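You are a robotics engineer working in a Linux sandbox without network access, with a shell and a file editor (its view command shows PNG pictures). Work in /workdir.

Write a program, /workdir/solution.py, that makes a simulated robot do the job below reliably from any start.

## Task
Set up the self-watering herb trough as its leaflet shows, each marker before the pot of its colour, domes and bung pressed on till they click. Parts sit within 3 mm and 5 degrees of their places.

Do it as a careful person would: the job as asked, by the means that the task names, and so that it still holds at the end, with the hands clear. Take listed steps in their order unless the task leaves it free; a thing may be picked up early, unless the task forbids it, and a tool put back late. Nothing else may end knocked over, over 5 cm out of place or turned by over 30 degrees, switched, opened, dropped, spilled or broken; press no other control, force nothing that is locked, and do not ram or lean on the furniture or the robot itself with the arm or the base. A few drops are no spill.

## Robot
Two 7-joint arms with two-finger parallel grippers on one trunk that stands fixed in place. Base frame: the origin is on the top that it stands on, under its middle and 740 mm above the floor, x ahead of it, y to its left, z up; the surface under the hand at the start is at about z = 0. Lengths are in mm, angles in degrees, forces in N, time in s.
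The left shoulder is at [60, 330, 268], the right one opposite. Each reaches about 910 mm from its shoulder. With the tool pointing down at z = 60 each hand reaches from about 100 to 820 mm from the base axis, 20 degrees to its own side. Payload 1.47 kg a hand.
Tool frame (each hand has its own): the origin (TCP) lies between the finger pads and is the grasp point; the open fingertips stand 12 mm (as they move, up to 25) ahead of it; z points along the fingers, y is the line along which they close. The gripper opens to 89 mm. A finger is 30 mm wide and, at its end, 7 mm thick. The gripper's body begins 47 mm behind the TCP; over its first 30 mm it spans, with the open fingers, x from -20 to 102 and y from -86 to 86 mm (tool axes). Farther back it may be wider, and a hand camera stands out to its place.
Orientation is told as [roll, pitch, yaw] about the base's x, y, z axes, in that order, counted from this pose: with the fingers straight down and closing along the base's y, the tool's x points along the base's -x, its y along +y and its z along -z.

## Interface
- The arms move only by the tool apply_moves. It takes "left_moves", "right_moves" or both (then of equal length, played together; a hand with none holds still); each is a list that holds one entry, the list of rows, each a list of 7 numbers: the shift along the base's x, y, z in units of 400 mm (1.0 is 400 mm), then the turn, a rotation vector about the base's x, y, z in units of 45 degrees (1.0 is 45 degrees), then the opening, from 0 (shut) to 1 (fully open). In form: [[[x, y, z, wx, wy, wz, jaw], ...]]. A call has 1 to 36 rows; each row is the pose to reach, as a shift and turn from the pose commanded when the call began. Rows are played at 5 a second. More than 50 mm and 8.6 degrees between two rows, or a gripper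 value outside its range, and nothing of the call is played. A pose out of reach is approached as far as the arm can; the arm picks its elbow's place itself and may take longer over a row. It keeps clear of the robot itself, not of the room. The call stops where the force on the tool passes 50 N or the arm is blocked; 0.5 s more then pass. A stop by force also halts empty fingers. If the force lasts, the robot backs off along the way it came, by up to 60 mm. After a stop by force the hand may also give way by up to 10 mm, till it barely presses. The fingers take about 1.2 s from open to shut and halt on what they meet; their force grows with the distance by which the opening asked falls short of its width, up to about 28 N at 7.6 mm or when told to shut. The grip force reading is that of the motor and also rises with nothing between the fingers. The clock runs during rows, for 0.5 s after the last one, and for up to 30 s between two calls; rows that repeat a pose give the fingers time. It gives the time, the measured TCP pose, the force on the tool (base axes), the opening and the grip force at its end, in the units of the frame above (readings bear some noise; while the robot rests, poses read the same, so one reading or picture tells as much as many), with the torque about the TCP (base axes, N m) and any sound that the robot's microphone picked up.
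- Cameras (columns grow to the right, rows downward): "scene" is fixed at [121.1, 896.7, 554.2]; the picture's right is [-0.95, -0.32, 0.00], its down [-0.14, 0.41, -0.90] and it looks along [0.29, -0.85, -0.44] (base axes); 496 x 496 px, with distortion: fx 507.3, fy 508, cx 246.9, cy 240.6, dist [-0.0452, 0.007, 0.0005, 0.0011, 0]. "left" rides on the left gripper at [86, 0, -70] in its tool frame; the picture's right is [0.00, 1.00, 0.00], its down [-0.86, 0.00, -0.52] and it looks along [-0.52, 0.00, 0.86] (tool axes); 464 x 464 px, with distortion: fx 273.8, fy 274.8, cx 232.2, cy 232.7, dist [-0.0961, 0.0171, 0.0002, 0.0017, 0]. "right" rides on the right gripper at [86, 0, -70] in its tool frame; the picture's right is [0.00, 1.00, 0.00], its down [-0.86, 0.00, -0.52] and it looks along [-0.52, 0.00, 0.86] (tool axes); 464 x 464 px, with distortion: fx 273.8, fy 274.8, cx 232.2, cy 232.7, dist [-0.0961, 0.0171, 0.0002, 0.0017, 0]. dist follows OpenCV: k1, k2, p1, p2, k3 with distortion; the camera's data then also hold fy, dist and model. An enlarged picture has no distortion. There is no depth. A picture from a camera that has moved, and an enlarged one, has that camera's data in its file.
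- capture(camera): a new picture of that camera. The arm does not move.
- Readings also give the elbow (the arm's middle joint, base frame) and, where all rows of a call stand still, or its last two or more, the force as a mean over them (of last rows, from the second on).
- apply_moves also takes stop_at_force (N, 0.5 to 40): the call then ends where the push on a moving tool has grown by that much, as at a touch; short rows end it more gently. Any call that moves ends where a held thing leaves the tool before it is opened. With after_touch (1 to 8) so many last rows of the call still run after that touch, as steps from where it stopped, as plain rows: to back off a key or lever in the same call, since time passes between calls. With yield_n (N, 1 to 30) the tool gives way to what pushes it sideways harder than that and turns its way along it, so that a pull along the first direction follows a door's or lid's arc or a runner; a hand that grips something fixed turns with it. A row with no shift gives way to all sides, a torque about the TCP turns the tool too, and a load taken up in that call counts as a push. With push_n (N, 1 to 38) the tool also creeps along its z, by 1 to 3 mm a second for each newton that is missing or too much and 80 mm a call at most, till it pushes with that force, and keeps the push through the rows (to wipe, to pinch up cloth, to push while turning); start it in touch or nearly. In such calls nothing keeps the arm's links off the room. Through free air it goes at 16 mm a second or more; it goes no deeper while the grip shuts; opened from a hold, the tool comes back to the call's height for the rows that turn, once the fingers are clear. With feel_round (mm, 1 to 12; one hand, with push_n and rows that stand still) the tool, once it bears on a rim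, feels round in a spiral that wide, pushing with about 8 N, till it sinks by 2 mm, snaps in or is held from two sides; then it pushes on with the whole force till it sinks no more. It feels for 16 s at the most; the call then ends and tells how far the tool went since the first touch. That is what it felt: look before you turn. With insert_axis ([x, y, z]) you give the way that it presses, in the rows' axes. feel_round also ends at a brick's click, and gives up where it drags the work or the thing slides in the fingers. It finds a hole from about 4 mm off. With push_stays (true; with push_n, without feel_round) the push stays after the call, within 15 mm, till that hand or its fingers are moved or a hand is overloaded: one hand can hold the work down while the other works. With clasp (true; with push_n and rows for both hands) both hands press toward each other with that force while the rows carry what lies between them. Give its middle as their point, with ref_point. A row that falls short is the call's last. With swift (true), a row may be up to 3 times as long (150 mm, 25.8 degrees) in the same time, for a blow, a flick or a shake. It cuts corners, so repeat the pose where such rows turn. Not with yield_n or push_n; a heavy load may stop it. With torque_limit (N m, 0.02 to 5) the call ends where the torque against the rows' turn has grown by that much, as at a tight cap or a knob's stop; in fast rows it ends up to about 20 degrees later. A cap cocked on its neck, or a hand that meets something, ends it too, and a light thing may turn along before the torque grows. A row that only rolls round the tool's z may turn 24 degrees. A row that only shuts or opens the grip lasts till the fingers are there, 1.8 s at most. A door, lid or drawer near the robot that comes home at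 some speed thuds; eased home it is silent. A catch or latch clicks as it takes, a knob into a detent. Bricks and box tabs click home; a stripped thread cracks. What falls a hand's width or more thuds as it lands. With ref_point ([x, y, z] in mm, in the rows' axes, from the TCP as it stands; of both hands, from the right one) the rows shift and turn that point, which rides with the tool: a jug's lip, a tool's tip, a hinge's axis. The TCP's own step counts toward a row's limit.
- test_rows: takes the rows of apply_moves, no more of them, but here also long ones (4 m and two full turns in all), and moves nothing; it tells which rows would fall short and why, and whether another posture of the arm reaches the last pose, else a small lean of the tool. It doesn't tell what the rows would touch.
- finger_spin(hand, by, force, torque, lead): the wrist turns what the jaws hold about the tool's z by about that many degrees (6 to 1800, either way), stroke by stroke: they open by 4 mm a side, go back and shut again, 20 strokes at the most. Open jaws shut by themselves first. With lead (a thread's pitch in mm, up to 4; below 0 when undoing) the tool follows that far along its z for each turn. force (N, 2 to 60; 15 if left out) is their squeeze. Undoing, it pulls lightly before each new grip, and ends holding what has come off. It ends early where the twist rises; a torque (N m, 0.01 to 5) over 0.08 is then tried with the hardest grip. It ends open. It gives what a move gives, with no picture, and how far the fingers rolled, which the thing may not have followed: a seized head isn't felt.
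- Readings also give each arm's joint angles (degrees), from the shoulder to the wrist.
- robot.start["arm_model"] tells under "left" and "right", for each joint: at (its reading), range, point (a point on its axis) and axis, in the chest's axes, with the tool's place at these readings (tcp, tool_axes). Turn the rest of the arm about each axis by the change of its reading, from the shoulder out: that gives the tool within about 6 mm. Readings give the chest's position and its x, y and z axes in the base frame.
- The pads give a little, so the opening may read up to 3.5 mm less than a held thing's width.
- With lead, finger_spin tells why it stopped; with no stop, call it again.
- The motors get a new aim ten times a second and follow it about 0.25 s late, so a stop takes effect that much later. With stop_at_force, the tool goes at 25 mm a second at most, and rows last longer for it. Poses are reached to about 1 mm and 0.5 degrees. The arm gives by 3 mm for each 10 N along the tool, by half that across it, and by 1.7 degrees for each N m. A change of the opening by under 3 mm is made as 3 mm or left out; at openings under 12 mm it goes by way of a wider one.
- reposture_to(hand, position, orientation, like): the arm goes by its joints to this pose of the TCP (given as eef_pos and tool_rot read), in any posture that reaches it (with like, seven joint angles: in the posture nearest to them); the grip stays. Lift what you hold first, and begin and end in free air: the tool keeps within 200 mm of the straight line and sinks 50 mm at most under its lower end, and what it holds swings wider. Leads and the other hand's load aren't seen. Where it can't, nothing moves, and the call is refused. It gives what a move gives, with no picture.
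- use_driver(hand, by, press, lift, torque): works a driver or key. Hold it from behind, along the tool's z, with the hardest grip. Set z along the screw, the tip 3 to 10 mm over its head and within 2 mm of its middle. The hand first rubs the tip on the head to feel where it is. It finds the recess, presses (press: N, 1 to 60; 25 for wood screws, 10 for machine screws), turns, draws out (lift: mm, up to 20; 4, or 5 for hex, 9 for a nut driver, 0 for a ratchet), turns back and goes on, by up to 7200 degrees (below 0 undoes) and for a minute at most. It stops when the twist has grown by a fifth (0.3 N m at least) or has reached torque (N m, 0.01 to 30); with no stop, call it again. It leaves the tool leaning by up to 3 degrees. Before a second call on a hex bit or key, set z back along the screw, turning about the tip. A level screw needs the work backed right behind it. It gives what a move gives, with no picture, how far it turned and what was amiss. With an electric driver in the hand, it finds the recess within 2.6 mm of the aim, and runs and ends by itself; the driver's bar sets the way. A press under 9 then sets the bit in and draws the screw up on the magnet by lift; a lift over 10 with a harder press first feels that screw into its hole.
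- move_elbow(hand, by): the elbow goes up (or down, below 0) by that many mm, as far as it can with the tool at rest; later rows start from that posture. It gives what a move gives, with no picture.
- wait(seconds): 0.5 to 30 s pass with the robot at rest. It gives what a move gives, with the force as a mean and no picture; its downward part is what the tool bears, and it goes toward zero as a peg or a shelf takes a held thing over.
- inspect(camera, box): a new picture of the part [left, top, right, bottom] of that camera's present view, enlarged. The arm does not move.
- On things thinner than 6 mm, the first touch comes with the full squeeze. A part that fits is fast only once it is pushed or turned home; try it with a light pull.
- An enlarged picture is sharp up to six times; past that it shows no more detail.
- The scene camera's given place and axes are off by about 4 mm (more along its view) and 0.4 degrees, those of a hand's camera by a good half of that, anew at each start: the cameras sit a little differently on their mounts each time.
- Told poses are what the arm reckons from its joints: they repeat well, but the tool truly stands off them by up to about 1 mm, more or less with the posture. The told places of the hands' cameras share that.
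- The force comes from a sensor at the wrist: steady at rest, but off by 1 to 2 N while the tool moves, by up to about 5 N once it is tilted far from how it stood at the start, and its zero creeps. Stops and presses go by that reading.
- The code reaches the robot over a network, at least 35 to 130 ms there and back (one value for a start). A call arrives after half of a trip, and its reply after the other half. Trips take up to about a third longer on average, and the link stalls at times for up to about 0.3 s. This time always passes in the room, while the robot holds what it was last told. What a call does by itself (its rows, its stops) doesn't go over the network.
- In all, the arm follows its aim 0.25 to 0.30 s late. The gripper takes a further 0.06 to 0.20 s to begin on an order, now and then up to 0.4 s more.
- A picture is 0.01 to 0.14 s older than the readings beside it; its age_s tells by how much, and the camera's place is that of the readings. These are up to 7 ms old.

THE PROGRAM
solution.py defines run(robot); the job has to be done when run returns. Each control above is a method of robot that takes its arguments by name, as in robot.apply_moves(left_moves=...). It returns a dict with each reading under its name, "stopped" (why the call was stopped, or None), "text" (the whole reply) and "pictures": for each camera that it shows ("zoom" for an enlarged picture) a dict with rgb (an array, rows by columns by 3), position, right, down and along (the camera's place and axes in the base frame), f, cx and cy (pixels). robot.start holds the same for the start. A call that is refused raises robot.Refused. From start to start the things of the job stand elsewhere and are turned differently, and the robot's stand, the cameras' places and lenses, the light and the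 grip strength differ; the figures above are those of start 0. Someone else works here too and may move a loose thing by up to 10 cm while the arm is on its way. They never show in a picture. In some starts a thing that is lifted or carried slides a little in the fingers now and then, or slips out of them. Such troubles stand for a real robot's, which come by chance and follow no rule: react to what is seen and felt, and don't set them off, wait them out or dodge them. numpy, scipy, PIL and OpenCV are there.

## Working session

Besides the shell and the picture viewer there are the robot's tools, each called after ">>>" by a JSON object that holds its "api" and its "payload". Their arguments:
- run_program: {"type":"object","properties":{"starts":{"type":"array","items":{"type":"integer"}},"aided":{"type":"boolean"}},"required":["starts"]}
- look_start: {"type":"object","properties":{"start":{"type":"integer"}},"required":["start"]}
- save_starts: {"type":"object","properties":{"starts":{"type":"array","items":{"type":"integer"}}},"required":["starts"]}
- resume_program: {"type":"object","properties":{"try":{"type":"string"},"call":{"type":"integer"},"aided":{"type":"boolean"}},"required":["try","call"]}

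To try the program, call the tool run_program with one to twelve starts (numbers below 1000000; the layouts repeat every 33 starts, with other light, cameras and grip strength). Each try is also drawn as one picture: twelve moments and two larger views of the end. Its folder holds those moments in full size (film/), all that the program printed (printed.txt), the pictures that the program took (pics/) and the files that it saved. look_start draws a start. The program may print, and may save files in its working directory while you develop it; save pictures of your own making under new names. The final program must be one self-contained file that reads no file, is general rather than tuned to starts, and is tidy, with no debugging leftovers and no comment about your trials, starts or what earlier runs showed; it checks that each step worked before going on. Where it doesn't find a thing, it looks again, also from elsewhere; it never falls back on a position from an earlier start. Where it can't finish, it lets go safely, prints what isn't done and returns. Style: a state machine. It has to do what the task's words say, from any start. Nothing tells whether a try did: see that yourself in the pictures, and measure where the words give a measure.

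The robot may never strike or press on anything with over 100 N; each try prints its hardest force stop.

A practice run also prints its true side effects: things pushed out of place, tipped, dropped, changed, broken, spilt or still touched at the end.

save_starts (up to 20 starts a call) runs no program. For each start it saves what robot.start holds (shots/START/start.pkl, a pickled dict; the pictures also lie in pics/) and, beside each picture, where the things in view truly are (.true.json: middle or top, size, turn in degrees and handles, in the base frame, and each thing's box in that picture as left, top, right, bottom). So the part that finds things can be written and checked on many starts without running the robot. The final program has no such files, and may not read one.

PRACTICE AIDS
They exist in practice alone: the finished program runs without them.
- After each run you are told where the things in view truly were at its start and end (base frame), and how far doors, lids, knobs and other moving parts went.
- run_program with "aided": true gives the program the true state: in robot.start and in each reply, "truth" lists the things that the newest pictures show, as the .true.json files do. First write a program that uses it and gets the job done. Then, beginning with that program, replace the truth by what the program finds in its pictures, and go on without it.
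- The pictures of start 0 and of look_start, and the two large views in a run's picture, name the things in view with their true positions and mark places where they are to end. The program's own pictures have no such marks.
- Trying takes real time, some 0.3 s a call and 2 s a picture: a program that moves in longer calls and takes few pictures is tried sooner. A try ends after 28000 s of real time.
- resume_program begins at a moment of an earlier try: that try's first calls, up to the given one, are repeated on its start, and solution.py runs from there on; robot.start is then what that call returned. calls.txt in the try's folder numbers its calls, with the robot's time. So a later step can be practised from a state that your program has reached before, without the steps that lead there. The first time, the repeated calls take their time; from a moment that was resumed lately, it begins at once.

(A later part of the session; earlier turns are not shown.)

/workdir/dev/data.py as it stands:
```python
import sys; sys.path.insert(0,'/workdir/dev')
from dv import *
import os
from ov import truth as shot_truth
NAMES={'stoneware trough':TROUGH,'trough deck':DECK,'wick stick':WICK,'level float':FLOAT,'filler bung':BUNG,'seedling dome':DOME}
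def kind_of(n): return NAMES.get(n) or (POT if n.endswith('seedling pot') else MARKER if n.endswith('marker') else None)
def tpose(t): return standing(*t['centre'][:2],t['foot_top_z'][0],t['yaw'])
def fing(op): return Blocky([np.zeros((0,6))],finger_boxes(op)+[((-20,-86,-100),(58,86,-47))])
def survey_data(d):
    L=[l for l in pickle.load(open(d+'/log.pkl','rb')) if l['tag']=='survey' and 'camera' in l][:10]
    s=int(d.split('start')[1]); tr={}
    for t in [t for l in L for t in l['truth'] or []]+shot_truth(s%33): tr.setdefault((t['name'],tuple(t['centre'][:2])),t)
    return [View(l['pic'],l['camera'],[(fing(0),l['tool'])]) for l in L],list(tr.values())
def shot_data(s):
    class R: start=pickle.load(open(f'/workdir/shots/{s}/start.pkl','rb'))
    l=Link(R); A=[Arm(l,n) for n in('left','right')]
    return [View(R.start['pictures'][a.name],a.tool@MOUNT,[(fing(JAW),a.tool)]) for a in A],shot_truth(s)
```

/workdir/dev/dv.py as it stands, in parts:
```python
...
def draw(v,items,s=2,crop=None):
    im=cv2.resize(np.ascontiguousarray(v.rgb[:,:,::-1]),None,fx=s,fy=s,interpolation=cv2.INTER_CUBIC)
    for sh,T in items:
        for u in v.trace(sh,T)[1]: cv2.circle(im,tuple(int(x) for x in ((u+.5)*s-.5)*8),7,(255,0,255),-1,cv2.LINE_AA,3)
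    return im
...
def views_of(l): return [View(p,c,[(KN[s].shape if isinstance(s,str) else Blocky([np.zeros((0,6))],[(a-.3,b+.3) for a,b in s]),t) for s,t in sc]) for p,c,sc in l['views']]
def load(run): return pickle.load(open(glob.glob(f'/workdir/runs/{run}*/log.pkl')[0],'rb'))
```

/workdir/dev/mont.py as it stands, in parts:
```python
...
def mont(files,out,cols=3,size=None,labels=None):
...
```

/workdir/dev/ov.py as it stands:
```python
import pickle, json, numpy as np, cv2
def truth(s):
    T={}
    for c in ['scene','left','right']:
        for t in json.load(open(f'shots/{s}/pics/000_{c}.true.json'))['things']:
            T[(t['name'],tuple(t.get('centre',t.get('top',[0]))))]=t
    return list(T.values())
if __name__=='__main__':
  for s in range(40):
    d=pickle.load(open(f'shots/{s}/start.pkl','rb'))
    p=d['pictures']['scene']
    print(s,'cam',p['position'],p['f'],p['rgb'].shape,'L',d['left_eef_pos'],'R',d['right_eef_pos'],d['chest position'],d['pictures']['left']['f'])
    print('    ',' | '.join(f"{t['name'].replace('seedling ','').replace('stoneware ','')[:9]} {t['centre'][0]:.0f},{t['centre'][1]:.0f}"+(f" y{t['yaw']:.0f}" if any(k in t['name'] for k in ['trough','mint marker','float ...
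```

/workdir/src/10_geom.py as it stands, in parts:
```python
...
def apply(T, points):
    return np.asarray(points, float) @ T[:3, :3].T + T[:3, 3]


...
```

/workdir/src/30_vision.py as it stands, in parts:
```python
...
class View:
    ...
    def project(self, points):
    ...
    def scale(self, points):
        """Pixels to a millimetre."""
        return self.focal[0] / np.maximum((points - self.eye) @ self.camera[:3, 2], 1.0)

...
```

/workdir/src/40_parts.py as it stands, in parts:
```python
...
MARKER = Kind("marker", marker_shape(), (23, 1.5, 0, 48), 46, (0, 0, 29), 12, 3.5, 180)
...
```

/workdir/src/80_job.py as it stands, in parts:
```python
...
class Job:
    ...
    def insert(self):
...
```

View /workdir/runs/015_start34/film.png

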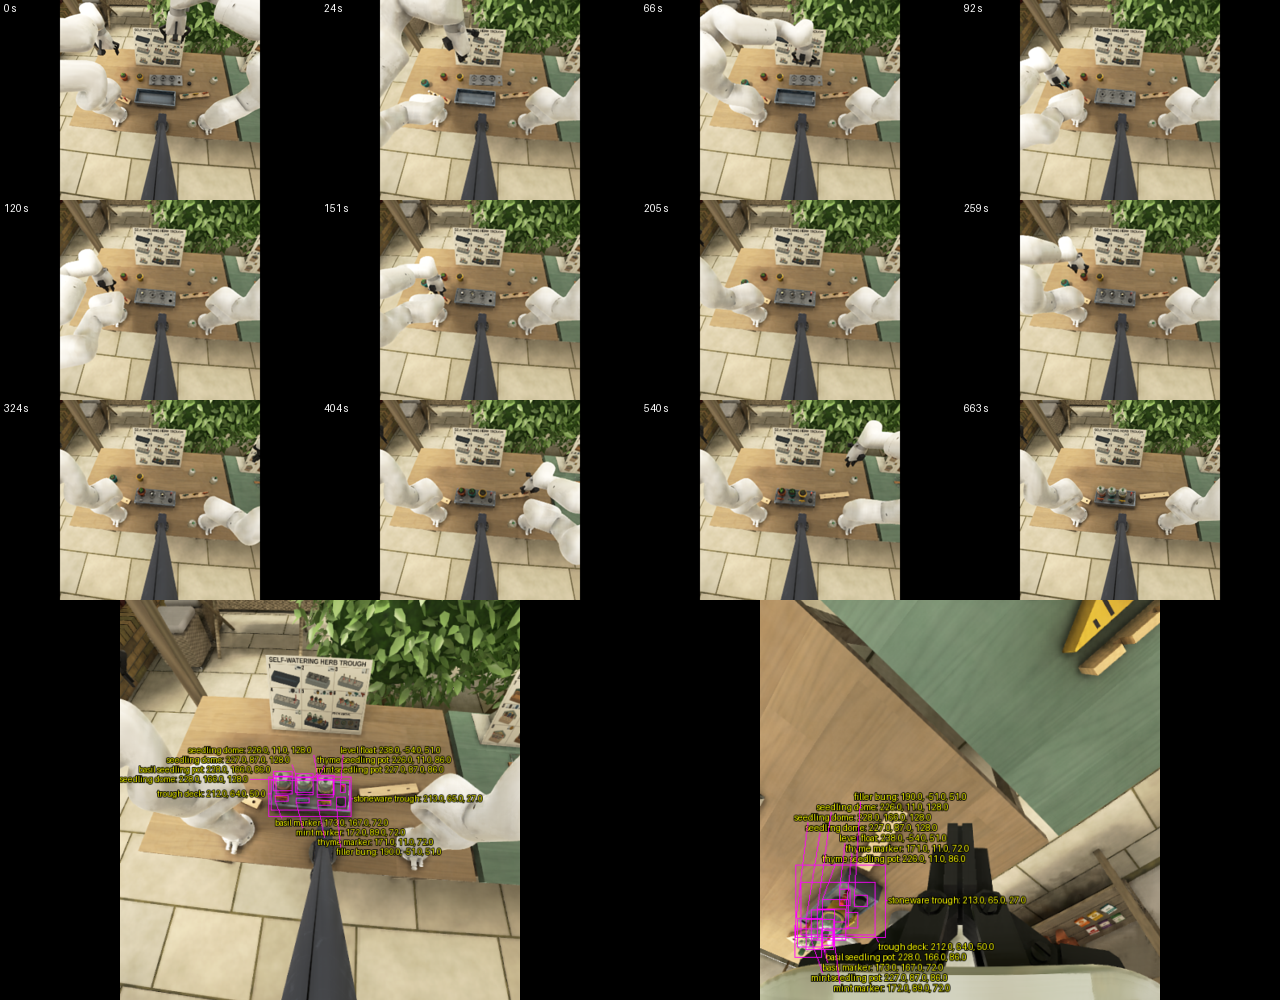

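```bash
cd /workdir && cp -r src /tmp/src_v2 && ls runs/015_start34 | grep -v ov_; grep -v "^   slid" runs/015_start34/log.txt | cut -c1-210 | sed -n '1,22p'; echo ...; grep -n -A12 "== mint pot" runs/015_start34/log.txt | grep -v "slid" | cut -c1-200 | head -12;  grep -A32 "== basil marker" runs/015_start34/log.txt | cut -c1-220
```

```text
calls.txt
film
film.png
log.pkl
log.txt
moves.pkl
pics
printed.txt
solution.py
   stock True trough(213,66,-91) deck(398,-6,-87) leaflet(644,73,-90) basilpot(382,352,0) mintpot(308,500,0) thymepot(387,216,-0) dome(425,-422,0) dome(493,-236,-0) dome(38,-216,0) float(171,287,0) bung(375,-20
== deck t=58.4 left cost 1.17 w 54 lean -0 polar [469. -42.  29.] [293. -55.  39.] q [-40. -13.  -4. 103.  -1.  91.   1.]
   sight deck #0 at [397.8  -6.7  -1. ] d [-0.6 -0.5 -1. ] [ 0.   0.1 -0.1] sc 0.95 sh 0.99 TRUE err [-1.1  0.3 -1. ] tilt 0.1/0
     l 69.6 n1 {'stop_at_force': 8} err [ 0.2  0.2 -0.3] [ 0.1 -0.  -0.2] F [-0.2  0.4  0. ] op 70.0 0.1
   held deck #1 at [397.6  -6.8  69.2] d [ 0.4 -0.1 -0.1] [ 0.   0.2 -0. ] sc 0.85 sh 0.94 TRUE err [-0.4  0.3 -0.8] tilt 0.4/0
   sight trough #2 at [212.8  64.8  -0.8] d [-0.3 -0.7 -0.8] [ 0.  -0.1 -0.1] sc 0.79 sh 0.97 TRUE err [-0.2 -0.2 -1.3] tilt 0.1/0
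   held deck #3 at [212.7  65.8 108.3] d [ 0.4 -0.1 -0.1] [-0.   0.2  0. ] sc 0.81 sh 0.95 TRUE err [-0.3 -0.2 -0.7] tilt 0.4/0
   held deck #4 at [212.5  65.   60.5] d [ 0.4 -0.1 -0.1] [ 0.   0.2 -0. ] sc 0.82 sh 0.93 TRUE err [-0.5 -0.1 -0.5] tilt 0.2/0
     l 82.9 n11 {'stop_at_force': 11} err [ 0.3 -0.6  3.7] [ 0.1  0.1 -0. ] F [ 0.   0.1 -2. ] op 52.0 22.5 stopped in row 13 (left hand): the force on the tool changed by as much as was asked; the commanded po
   in [ 0.2 -0.6 -0.3]
   sight deck #5 at [213.   64.2  39. ] d [ 0.2 -0.6 -0.2] [ 0.1  0.1 -0.1] sc 0.92 sh 0.98 TRUE err [ 0.   0.2 -1. ] tilt 0.1/0
   off [ 0.3 -0.7 -0.2]
== wick t=86.3 left cost 0.57 w 14 lean 10 polar [193.  31.  -1.] [240. -44.  -2.] q [ 21. -33.  36. 158.  24.  52.  21.]
   sight wick #6 at [222.3 428.1   4.8] d [ 1.   0.8 -0.2] [-0.1  0.2 -0. ] sc 0.65 sh 0.90 TRUE err [ 0.4  0.2 -0.7] tilt 0.2/0
     l 95.1 n1 {'stop_at_force': 8} err [-0.6 -0.5 -0.2] [-0.1  0.  -0.1] F [-0.1  0.1 -0.3] op 30.0 0.1
   held wick #7 at [222.4 428.4  74.9] d [-0.9 -0.3 -0.4] [-0.4  0.4  0. ] sc 0.69 sh 0.88 TRUE err [-0.3 -0.4 -0.6] tilt 0.5/0
   sight deck #8 at [212.7  64.7  38.4] d [-0.3  0.5 -0.6] [0.2 0.1 0.1] sc 0.90 sh 0.95 TRUE err [-0.2  0.7 -1.6] tilt 0.3/0
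   held wick #9 at [229.4 166.3 101.5] d [-0.6  0.8 -0.5] [0.2 0.2 0. ] sc 0.66 sh 0.82 TRUE err [ 0.1  0.3 -1. ] tilt 0.5/1
   held wick #10 at [228.1 166.9  55.1] d [-0.5  0.6 -0.3] [0.2 0.5 0. ] sc 0.69 sh 0.91 TRUE err [ 0.2 -0.2 -0.4] tilt 0.4/0
   sight deck #11 at [212.7  64.5  38.2] d [-0.1 -0.2 -0.3] [ 0. -0.  0.] sc 0.84 sh 0.87 TRUE err [-0.3  0.5 -1.8] tilt 0.3/0
     l 111.5 n21 {'stop_at_force': 11} err [ 0.8 -0.8  4.8] [ 0.1  0.2 -0.1] F [-0.2  0.2  0.1] op 14.0 19.7 stopped in row 22 (left hand): the force on the tool changed by as much as was asked; the commanded p
   in [ 0.6 -0.6  0.8]
...
110:== mint pot t=280.6 left cost 0.40 w 60 lean -0 polar [301.  34.  -4.] [293. -55.  -6.] q [ 14. -53.  30. 164.  25.  67. -24.]
111-   sight pot #46 at [299.6 495.    1.4] d [-8.4 -4.8  1.4] [-0.1  0.1  0. ] sc 0.03 sh 0.02 TRUE err [-60.4  55.1   1.4] tilt 0.1/0
112-   sight pot #47 at [312.4 476.7  -1.2] d [  4.4 -23.1  -1.2] [ 0.1  0.1 -0. ] sc 0.06 sh 0.04 TRUE err [-47.6  36.7  -1.2] tilt 0.1/0
113-  >>> locate -> survey t=286.1
114-   stock True trough(213,66,-91) leaflet(644,73,-90) mintpot(359,440,-0) thymepot(387,216,-0) dome(425,-422,-0) dome(493,-236,-0) dome(38,-216,-0) basilmarker(283,-325,99) mintmarker(250,-169,104)
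115:== mint pot t=331.8 left cost 0.41 w 60 lean -0 polar [318.  20.  -5.] [293. -55.  -6.] q [-44. -14.  -1. 103.  -0.  91.   0.]
116-   sight pot #48 at [359.4 440.1  -0.1] d [ 0.4  0.2 -0.1] [-0.  0.  0.] sc 0.80 sh 0.80 TRUE err [-0.6  0.1 -0.1] tilt 0.0/0
117-     l 341.2 n2 {'stop_at_force': 8} err [-0.2 -0.1  0.1] [-0.1  0.2  0.1] F [0.  0.  0.1] op 75.6 0.0
119-   held pot #49 at [358.9 439.6  70.1] d [-0.2 -0.2  0.2] [-0.2  0.3 -0. ] sc 0.67 sh 0.70 TRUE err [ 0.1 -0.3  0.1] tilt 0.3/0
120-   sight deck #50 at [213.5  65.9  39.6] d [ 0.7  0.2 -0.4] [-0.1  0.1 -0. ] sc 0.81 sh 0.92 TRUE err [-0.5 -0.1 -0.4] tilt 0.2/0
122-   held pot #51 at [226.8  89.9 133.6] d [-0.1  0.3  0.2] [0.2 0.1 0. ] sc 0.61 sh 0.69 TRUE err [-0.4 -0.1 -0.4] tilt 0.3/0
124-   held pot #52 at [228.1  89.6  82.6] d [-0.1  0.2  0.3] [ 0.2  0.1 -0. ] sc 0.65 sh 0.70 TRUE err [ 0.1 -0.2  0.6] tilt 0.3/1
== basil marker t=397.5 right cost 1.78 w 46 lean -0 polar [223.   1.   8.] [512.  77. 102.] q [-43. -14.  -1. 103.  -1.  91.   0.]
   sight marker #60 at [ 282.6 -325.5    4.1] d [-0.3 -0.  -0.9] [ 0.1 -0.6  1.5] sc 0.93 sh 0.99 TRUE err [-0.7  0.4 -0.9] tilt 0.6/1
     r 406.4 n1 {'stop_at_force': 8} err [0.2 0.6 0.4] [-0.1  0.2  0.1] F [-0.5  0.   0. ] op 62.0 0.1
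   slid marker #60 at [ 280.9 -326.2   72. ] d [-1.  -0.5 -1.8] [-0.  -1.9 -0.3] sc 0.87 sh 0.95 TRUE err [-2.  -0.2 -3. ] tilt 2.1/1
   held marker #61 at [ 281.1 -326.2   72.3] d [-0.8 -0.4 -1.6] [-0.1 -1.8 -0.2] sc 0.87 sh 0.95 TRUE err [-1.8 -0.1 -2.8] tilt 2.0/1
   sight deck #62 at [212.6  66.2  41.1] d [-1.1  0.4  2. ] [0.8 0.2 0.1] sc 0.87 sh 0.84 TRUE err [-1.4  0.1  1.1] tilt 0.7/0
   slid marker #62 at [174.9 168.1 133. ] d [ 1.1  0.2 -1.9] [ 0.4  1.8 -0.1] sc 0.78 sh 0.99 TRUE err [ 2.1  0.2 -3. ] tilt 0.5/0
   held marker #63 at [174.8 168.1 133.3] d [ 1.   0.2 -1.6] [ 0.4  1.6 -0.1] sc 0.79 sh 0.99 TRUE err [ 1.9  0.2 -2.7] tilt 0.3/0
   slid marker #63 at [173.8 168.3  70. ] d [ 1.   0.3 -1.6] [ 0.4  1.7 -0.1] sc 0.85 sh 1.00 TRUE err [ 2.  -0.1 -3. ] tilt 0.9/1
   held marker #64 at [173.7 168.3  70.2] d [ 0.8  0.3 -1.4] [ 0.4  1.6 -0. ] sc 0.85 sh 1.00 TRUE err [ 1.8 -0.1 -2.8] tilt 0.8/1
   sight deck #65 at [213.1  66.7  41.1] d [ 0.5  0.5 -0. ] [ 0.2 -0.   0.6] sc 0.80 sh 0.73 TRUE err [-0.8  0.6  1.1] tilt 0.9/0
     r 428.9 n10 {'stop_at_force': 11} err [ 0.4  0.2 10.9] [-0.  -0.1  0.1] F [-0.2 -0.1  0.7] op 46.0 22.9 stopped in row 10 (right hand): the force on the tool changed by as much as was asked; the commanded pose now l
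   in [0.5 0.2 6.9]
     r 434.2 n1 {'push_n': 10, 'feel_round': 3, 'insert_axis': [0, 0, -1]} err [  3.8  -1.6 -12.1] [-0.4  0.2 -0.1] F [-0.3 -0.3  0.8] op 46.0 22.3 the right tool went since the first touch: [3.7, -2.8, -12.1] stopped in
   in [ 4.1 -1.8 -5.2]
  >>> insert -> check_grip t=436.1
  >>> check_grip -> carry t=437.3
   sight deck #66 at [214.   63.9  38.5] d [ 0.9 -2.8 -2.6] [-0.6 -0.2 -0.7] sc 0.90 sh 0.98 TRUE err [ 0.  -0.2 -1.5] tilt 0.3/0
   slid marker #66 at [174.  168.5 136.4] d [ 1.   0.2 -1.7] [ 0.3  1.8 -0. ] sc 0.83 sh 1.00 TRUE err [ 2.3  0.1 -2.6] tilt 0.9/1
   held marker #67 at [173.9 168.5 136.6] d [ 0.9  0.2 -1.4] [ 0.3  1.7 -0. ] sc 0.83 sh 1.00 TRUE err [ 2.   0.1 -2.4] tilt 0.8/1
   slid marker #67 at [175.3 166.8  66.6] d [ 0.8  0.2 -1.5] [ 0.4  2.  -0.1] sc 0.86 sh 0.98 TRUE err [ 2.5  0.6 -2.4] tilt 0.7/1
   held marker #68 at [175.2 166.8  66.8] d [ 0.7  0.2 -1.3] [ 0.3  1.9 -0.1] sc 0.86 sh 0.98 TRUE err [ 2.3  0.6 -2.2] tilt 0.6/1
   sight deck #69 at [214.4  64.3  38.5] d [0.4 0.4 0. ] [-0.1 -0.1  0.1] sc 0.80 sh 0.96 TRUE err [ 0.4  0.2 -1.5] tilt 0.2/0
     r 444.7 n10 {'stop_at_force': 11} err [0.2 0.3 2.9] [ 0.1  0.2 -0.1] F [-0.4 -2.9  7.1] op 46.0 22.7
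   in [ 0.   0.3 -1.1]
   sight marker #70 at [174.9 167.   46.9] d [-0.9  0.2  0. ] [-0.2 -0.3 -0.1] sc 0.93 sh 0.99 TRUE err [ 0.8 -0.  -1.1] tilt 0.2/0
   off [-1.   0.3  0. ]
== thyme marker t=448.5 right cost 0.69 w 46 lean -0 polar [223.  22. -12.] [359.  72. 108.] q [ 32.  17.  49. 114. -18.  56. -89.]
   sight marker #71 at [ 267.2 -247.1    4. ] d [ 0.4 -1.1 -1. ] [-0.1  0.6  0.8] sc 0.92 sh 0.95 TRUE err [-0.5 -0.1 -1. ] tilt 0.6/0
     r 466.0 n1 {'stop_at_force': 8} err [-0.1 -0.1  0.1] [-0.1  0.1  0.4] F [0.  0.3 0. ] op 62.0 0.1
   slid marker #71 at [ 266.6 -247.9   72.1] d [-1.3 -0.3 -1.8] [ 0.1 -0.7  0.3] sc 0.89 sh 1.00 TRUE err [-1.7  0.1 -3. ] tilt 0.7/0
   held marker #72 at [ 266.7 -247.9   72.3] d [-1.1 -0.2 -1.6] [ 0.  -0.5  0.3] sc 0.89 sh 1.00 TRUE err [-1.5  0.1 -2.7] tilt 0.6/0
   sight deck #73 at [214.2  64.4  39.6] d [-0.2  0.2  1.1] [-0.  -0.2  0.2] sc 0.88 sh 0.97 TRUE err [ 0.2  0.4 -0.4] tilt 0.2/0
```

```bash
cd /workdir && cat > /tmp/a.py <<'E'
import sys; sys.path.insert(0,'/workdir/dev')
from data import *
L={l['n']:l for l in load('015_start34') if 'n' in l}
ims=[]
for n in (60,63,64):
    l=L[n]; v=views_of(l)[0]
    c=v.project(apply(l['T'],(0,0,24)))*3; h=int(v.scale(l['T'][:3,3])*3*30)
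    for items in ([],[(MARKER.shape,l['T'])]):
        im=draw(v,items,3); ims.append(im[max(0,int(c[1])-h):int(c[1])+h,max(0,int(c[0])-h):int(c[0])+h])
mont(ims[0::2]+ims[1::2],'/tmp/m.png',3,500)
E
python /tmp/a.py
```

```text
(no output)
```

View /tmp/m.png

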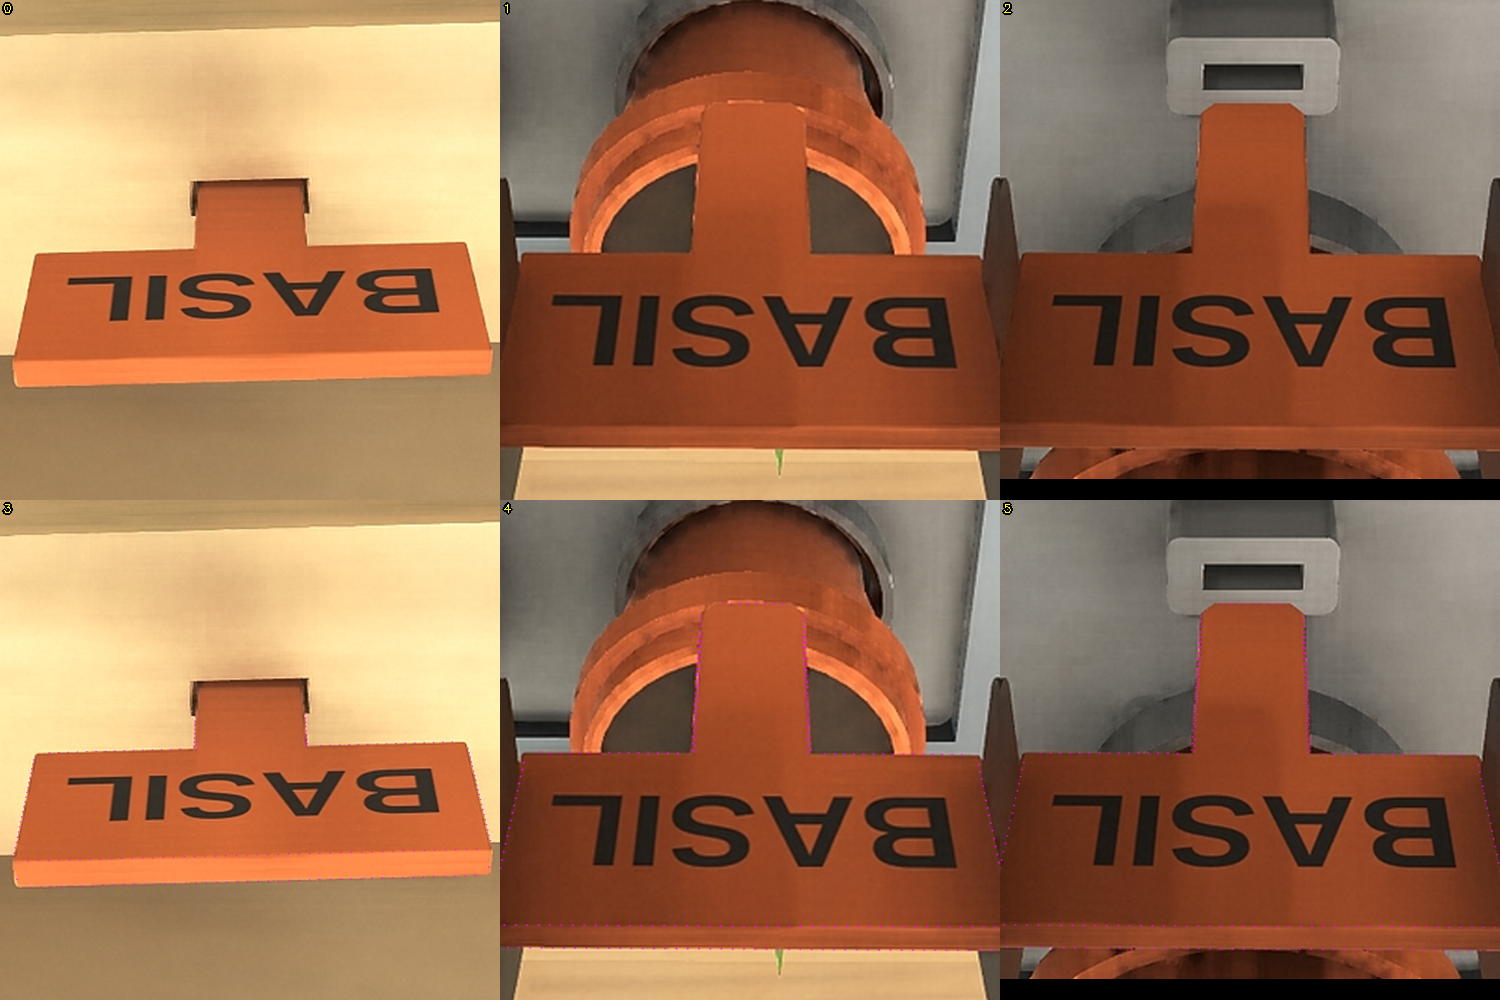

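```bash
cd /workdir; ls; wc -l src/*.py dev/*.py
```

```text
__pycache__
dev
pics
runs
shots
solution.py
src
start0
   81 src/10_geom.py
   85 src/20_shapes.py
  171 src/30_vision.py
  114 src/40_parts.py
  223 src/50_arm.py
  133 src/60_plan.py
  170 src/70_find.py
  416 src/80_job.py
   41 dev/d1.py
   21 dev/d2.py
   17 dev/d3.py
   22 dev/d4.py
   17 dev/data.py
   46 dev/dv.py
   26 dev/findtest.py
   68 dev/fit0.py
   25 dev/fitdeck.py
   68 dev/hooks.py
   18 dev/kin.py
   15 dev/leaf.py
   54 dev/lib0.py
   15 dev/mont.py
   13 dev/ov.py
   29 dev/plantest.py
   11 dev/survey_only.py
 1899 total
```

```bash
cd /workdir; cat src/10_geom.py src/20_shapes.py src/30_vision.py
```

```text
import itertools
import re
from dataclasses import dataclass, replace

import cv2
import numpy as np
from scipy.spatial.transform import Rotation

# ---------------------------------------------------------------- poses (4 x 4; mm, degrees)

UP = np.array([0.0, 0.0, 1.0])


def pose(xyz=(0, 0, 0), rot=None):
    T = np.eye(4)
    T[:3, 3] = xyz
    if rot is not None:
        T[:3, :3] = rot
    return T


def rotvec(v):
    return Rotation.from_rotvec(np.asarray(v, float), degrees=True).as_matrix()


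def turn_between(a, b):
    """Rotation vector, in base axes, that turns pose a into pose b."""
    return Rotation.from_matrix(b[:3, :3] @ a[:3, :3].T).as_rotvec(degrees=True)


def standing(x, y, z=0.0, yaw=0.0):
    return pose((x, y, z), rotvec((0, 0, yaw)))


def moved(T, shift=(0, 0, 0), turn=(0, 0, 0), pivot=(0, 0, 0)):
    """T shifted along the base axes and turned about a point given in its own frame."""
    rot = rotvec(turn) @ T[:3, :3]
    return pose(T[:3, 3] + shift + (T[:3, :3] - rot) @ pivot, rot)


def raised(T, dz):
    return moved(T, (0, 0, dz))


def inv(T):
    return pose(-T[:3, :3].T @ T[:3, 3], T[:3, :3].T)


def apply(T, points):
    return np.asarray(points, float) @ T[:3, :3].T + T[:3, 3]


def norm(v):
    return np.linalg.norm(v, axis=-1)


def unit(v):
    return v / (norm(v)[..., None] + 1e-12)


def wrap(angle, period=360.0):
    return (angle + period / 2) % period - period / 2


def heading(v):
    return np.degrees(np.arctan2(v[1], v[0]))


def yaw_of(T):
    return heading(T[:3, 0])


def tilt_of(T):
    return np.degrees(np.arccos(np.clip(T[2, 2], -1, 1)))


def gap(a, b):
    """Level distance between two poses."""
    return norm(a[:2, 3] - b[:2, 3])


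# ---------------------------------------------------------------- shapes
# An outline is an array of rows [point, tangent] in the shape's own frame.

def line(a, b, step=2.0):
    a, b = np.array(a, float), np.array(b, float)
    n = max(2, int(norm(b - a) / step))
    points = a + (np.arange(n)[:, None] + 0.5) / n * (b - a)
    return np.c_[points, np.tile(unit(b - a), (n, 1))]


def ring(x, y, z, radius, step=2.0):
    t = np.linspace(0, 2 * np.pi, max(16, int(2 * np.pi * radius / step)), endpoint=False)
    c, s, o = np.cos(t), np.sin(t), np.zeros_like(t)
    return np.c_[x + radius * c, y + radius * s, z + o, -s, c, o]


def frame(x, y, z, length, width, corner=0.0, step=2.0):
    a, b = length / 2, width / 2
    sides = []
    for s in (-1, 1):
        sides.append(line((x - a + corner, y + s * b, z), (x + a - corner, y + s * b, z), step))
        sides.append(line((x + s * a, y - b + corner, z), (x + s * a, y + b - corner, z), step))
    return np.vstack(sides)


def box_points(low, high, step):
    """A grid of points through a box."""
    ticks = [np.linspace(a, b, int(np.ceil((b - a) / step)) + 1) for a, b in zip(low, high)]
    return np.array(list(itertools.product(*ticks)))


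def behind_boxes(points, eye, boxes):
    """Which points are hidden from the eye by boxes given as (low corner, high corner)."""
    ray = eye - points
    ray = np.where(np.abs(ray) < 1e-9, 1e-9, ray)
    hidden = np.zeros(len(points), bool)
    for low, high in boxes:
        a, b = (np.array(low) - points) / ray, (np.array(high) - points) / ray
        enter, leave = np.minimum(a, b).max(1), np.maximum(a, b).min(1)
        hidden |= (enter < leave) & (leave > 0) & (enter < 1)
    return hidden


class Blocky:
    """A shape with fixed edges; its boxes hide the edges behind them."""

    def __init__(self, edges, boxes=()):
        self.edges = np.vstack(edges)
        self.boxes = [(np.array(low) + 0.3, np.array(high) - 0.3) for low, high in boxes]

    def outline(self, eye):
        return self.edges[~self.hides(self.edges[:, :3], eye)]

    def hides(self, points, eye):
        return behind_boxes(points, eye, self.boxes)


class Round:
    """A solid turned about z. Its profile lists (radius, height) from the foot upward."""

    def __init__(self, profile, rings=(), flanks=None, step=1.5):
        self.r, self.z = np.array(profile, float).T
        self.z = self.z + 1e-4 * np.arange(len(self.z))
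        self.rings = np.vstack([ring(0, 0, z, r, step) for r, z in list(profile) + list(rings)])
        self.flanks = flanks or [p for p in zip(profile, profile[1:]) if p[1][1] - p[0][1] > 4]
        self.step = step

    def outline(self, eye):
        parts = [self.rings]
        for (r0, z0), (r1, z1) in self.flanks:
            at_eye = r0 + (r1 - r0) * (eye[2] - z0) / (z1 - z0)
            if abs(at_eye) < 0.95 * norm(eye[:2]):
                for side in (-1, 1):
                    t = np.arctan2(eye[1], eye[0]) + side * np.arccos(at_eye / norm(eye[:2]))
                    c, s = np.cos(t), np.sin(t)
                    parts.append(line((r0 * c, r0 * s, z0), (r1 * c, r1 * s, z1), self.step))
        edges = np.vstack(parts)
        return edges[~self.hides(edges[:, :3], eye)]

    def hides(self, points, eye):
        way = np.geomspace(0.7, 90, 24)[:, None, None] * unit(eye - points) + points
        radius = np.interp(way[..., 2], self.z, self.r, left=-1, right=-1)
        return (norm(way[..., :2]) < radius - 0.15).any(0)


# ---------------------------------------------------------------- pictures and shape fitting

SWELL = 0.1     # blur and glare make a thing look wider or narrower by about this much


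class View:
    """A picture and the pose of its camera (x right, y down, z along the view)."""

    def __init__(self, picture, camera, screens=()):
        self.picture, self.rgb = picture, picture["rgb"]
        self.camera, self.eye = camera, camera[:3, 3]
        self.focal = np.array([picture["f"], picture.get("fy", picture["f"])])
        self.centre = np.array([picture["cx"], picture["cy"]]) - 0.5
        self.dist = np.array(picture.get("dist", np.zeros(5)), float)
        self.screens = list(screens)
        self.size = np.array(self.rgb.shape[1::-1])
        self.level = (self.rgb / (np.median(self.rgb) + 25)).astype(np.float32)
        self.soft = cv2.GaussianBlur(self.level, (0, 0), 0.8)
        self.cache = {}

    def seen_from(self, camera):
        return View(self.picture, camera)

    def behind(self, screens):
        """The same view with more shapes, given with their poses, that hide what is behind them."""
        return View(self.picture, self.camera, self.screens + screens)

    def project(self, points):
        local = (points - self.eye) @ self.camera[:3, :3]
        depth = np.maximum(local[..., 2], 1e-3)
        u, v = np.clip(local[..., 0] / depth, -3, 3), np.clip(local[..., 1] / depth, -3, 3)
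        if self.dist.any():
            k1, k2, p1, p2, k3 = self.dist
            r2 = u * u + v * v
            g = 1 + r2 * (k1 + r2 * (k2 + r2 * k3))
            u, v = (u * g + 2 * p1 * u * v + p2 * (r2 + 2 * u * u),
                    v * g + p1 * (r2 + 2 * v * v) + 2 * p2 * u * v)
        return np.stack([u, v], -1) * self.focal + self.centre

    def on_level(self, pixels, z):
        """The points at height z that these pixels show."""
        flat = (np.array(pixels, float).reshape(-1, 1, 2) - self.centre) / self.focal
        flat = cv2.undistortPoints(flat, np.eye(3), self.dist)[:, 0]
        rays = np.c_[flat, np.ones(len(flat))] @ self.camera[:3, :3].T
        return self.eye + rays * ((z - self.eye[2]) / np.minimum(rays[:, 2], -1e-3))[:, None]

    def scale(self, points):
        """Pixels to a millimetre."""
        return self.focal[0] / np.maximum((points - self.eye) @ self.camera[:3, 2], 1.0)

    def shows(self, points, margin=3):
        uv = self.project(points)
        seen = ((uv > margin) & (uv < self.size - 1 - margin)).all(-1)
        for shape, T in self.screens:
            back = inv(T)
            seen &= ~shape.hides(apply(back, points), apply(back, self.eye))
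        return seen

    def edge_field(self, blur):
        """Per pixel the edge's doubled direction, of length 1 where the edge is strong."""
        if blur not in self.cache:
            tone = cv2.GaussianBlur(np.log(self.level + 0.17), (0, 0), blur)
            gx, gy = (cv2.Sobel(tone, cv2.CV_32F, *d) * (blur / 8) for d in ((1, 0), (0, 1)))
            xx, xy, yy = (gx * gx).sum(2), (gx * gy).sum(2), (gy * gy).sum(2)
            self.cache[blur] = np.dstack([xx - yy, 2 * xy]) / (xx + yy + 0.035 ** 2)[..., None]
        return self.cache[blur]

    def trace(self, shape, T):
        """The shape's visible edge points (base frame), their pixels and their normals."""
        edges = shape.outline(apply(inv(T), self.eye))
        points, tangents = apply(T, edges[:, :3]), edges[:, 3:] @ T[:3, :3].T
        seen = self.shows(points)
        points, tangents = points[seen], tangents[seen]
        uv = self.project(points)
        along = unit(self.project(points + 0.1 * tangents) - uv)
        return points, uv, np.c_[-along[:, 1], along[:, 0]]


def sample(image, uv):
    """Image values at an (n, m, 2) array of pixels."""
    return cv2.remap(image, uv.astype(np.float32), None, cv2.INTER_LINEAR,
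                     borderMode=cv2.BORDER_REPLICATE)


def agreement(view, shape, T, shifts, slack):
    """For each shift of the shape the mean agreement of its outline with the picture's edges."""
    points, uv, normals = view.trace(shape, T)
    if len(points) < 12:
        return np.zeros(len(shifts)), 0
    keep = np.linspace(0, len(points) - 1, min(len(points), 240)).astype(int)
    points, (nx, ny) = points[keep], normals[keep].T
    blur = float(np.clip(np.round(slack * np.median(view.scale(points)) * 2) / 2, 0.7, 6))
    found = sample(view.edge_field(blur), view.project(points + shifts[:, None]))
    return (found[..., 0] * (nx * nx - ny * ny) + found[..., 1] * (2 * nx * ny)).mean(1), len(uv)


def search(views, shape, starts, reach, step, axes=((1, 0, 0), (0, 1, 0))):
    """The best pose among the starts and their shifts on a grid, and its score."""
    counts = np.ceil(np.broadcast_to(reach, len(axes)) / step)
    ticks = [np.arange(-n, n + 1) * step for n in counts]
    shifts = np.array(list(itertools.product(*ticks))) @ np.array(axes, float)
    best, best_score = starts[0], -1.0
    for T in starts:
        scores, counts = zip(*(agreement(v, shape, T, shifts, 0.45 * step) for v in views))
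        total = np.array(counts) @ np.array(scores) / max(sum(counts), 1)
        if total.max() > best_score:
            best, best_score = moved(T, shifts[total.argmax()]), total.max()
    return best, best_score


def match(views, shape, T, slack=0.8):
    """How well the shape's outline lies on the pictures' edges, up to 1."""
    return search(views, shape, [T], 0, slack)[1]


def nearest_edges(view, uv, normals, reach):
    """Along each normal the offset (pixels) of the strongest edge near by, and whether one is."""
    t = np.arange(-np.ceil(reach) - 1.5, np.ceil(reach) + 1.6, 0.5)
    strip = sample(view.soft, uv[:, None] + t[:, None] * normals[:, None])
    slope, t = norm(strip[:, 2:] - strip[:, :-2]), t[1:-1]
    peak = (slope[:, 1:-1] >= slope[:, :-2]) & (slope[:, 1:-1] > slope[:, 2:])
    worth = peak * np.sqrt(slope[:, 1:-1]) * np.exp(-0.7 * (t[1:-1] / reach) ** 2)
    rows, k = np.arange(len(uv)), worth.argmax(1) + 1
    a, b, c = slope[rows, k - 1], slope[rows, k], slope[rows, k + 1]
    offset = t[k] + 0.25 * np.clip((a - c) / np.minimum(a - 2 * b + c, -1e-9), -2, 2)
    return offset, peak[rows, k - 1] & (b > 0.018)


def refine(views, shape, start, loose, reaches=(2.0, 1.2, 0.8, 0.6, 0.5), prior=None, axes=None,
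           pivot=(0, 0, 0)):
    """Fits the shape's pose to the pictures' edges.

    loose tells how far the pose may lie from the prior: three shifts of the shape's pivot and three
    turns about it, along the given axes. Returns the pose and the share of the outline found.
    """
    prior = start if prior is None else prior
    axes = np.eye(3) if axes is None else axes
    stiffness = np.diag(1 / np.maximum([*loose, SWELL], 1e-3) ** 2)
    T, share = start, 0.0
    for reach in reaches:
        rows, misses, spans, total = [], [], [], 0
        for view in views:
            points, uv, normals = view.trace(shape, T)
            if len(points) < 6:
                continue
            scale = np.median(view.scale(points))
            span = max(reach * scale, 1.2)
            offset, found = nearest_edges(view, uv, normals, span)
            pull = np.stack([((view.project(points + 0.1 * a) - uv) * normals).sum(1) * 10
                             for a in axes.T], 1)
            lever = np.cross((points - apply(T, pivot)) @ axes, pull) * np.pi / 180
            outward = unit(apply(inv(T), points) * (1, 1, 0)) @ T[:3, :3].T @ axes
            rows.append(np.c_[pull, lever, (outward * pull).sum(1)][found] / scale)
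            misses.append(offset[found] / scale)
            spans.append(np.full(found.sum(), span / scale))
            total += len(points)
        if sum(map(len, misses)) < 8:
            return T, 0.0
        J, miss, span = np.vstack(rows), np.concatenate(misses), np.concatenate(spans)
        away = np.r_[(apply(T, pivot) - apply(prior, pivot)) @ axes, turn_between(prior, T) @ axes, 0]
        step = np.zeros(7)
        for _ in range(5):
            weight = 1 / (1 + ((miss - J @ step) / (0.3 * span)) ** 2)
            weight *= min(1.0, 60 / len(miss)) / (0.2 * span) ** 2
            step = np.linalg.solve((J.T * weight) @ J + stiffness,
                                   (J.T * weight) @ miss - stiffness @ away)
        T = moved(T, axes @ step[:3], axes @ step[3:6], pivot)
        share = (np.abs(miss - J @ step) < 0.6 * span).sum() / total
    return T, share
```

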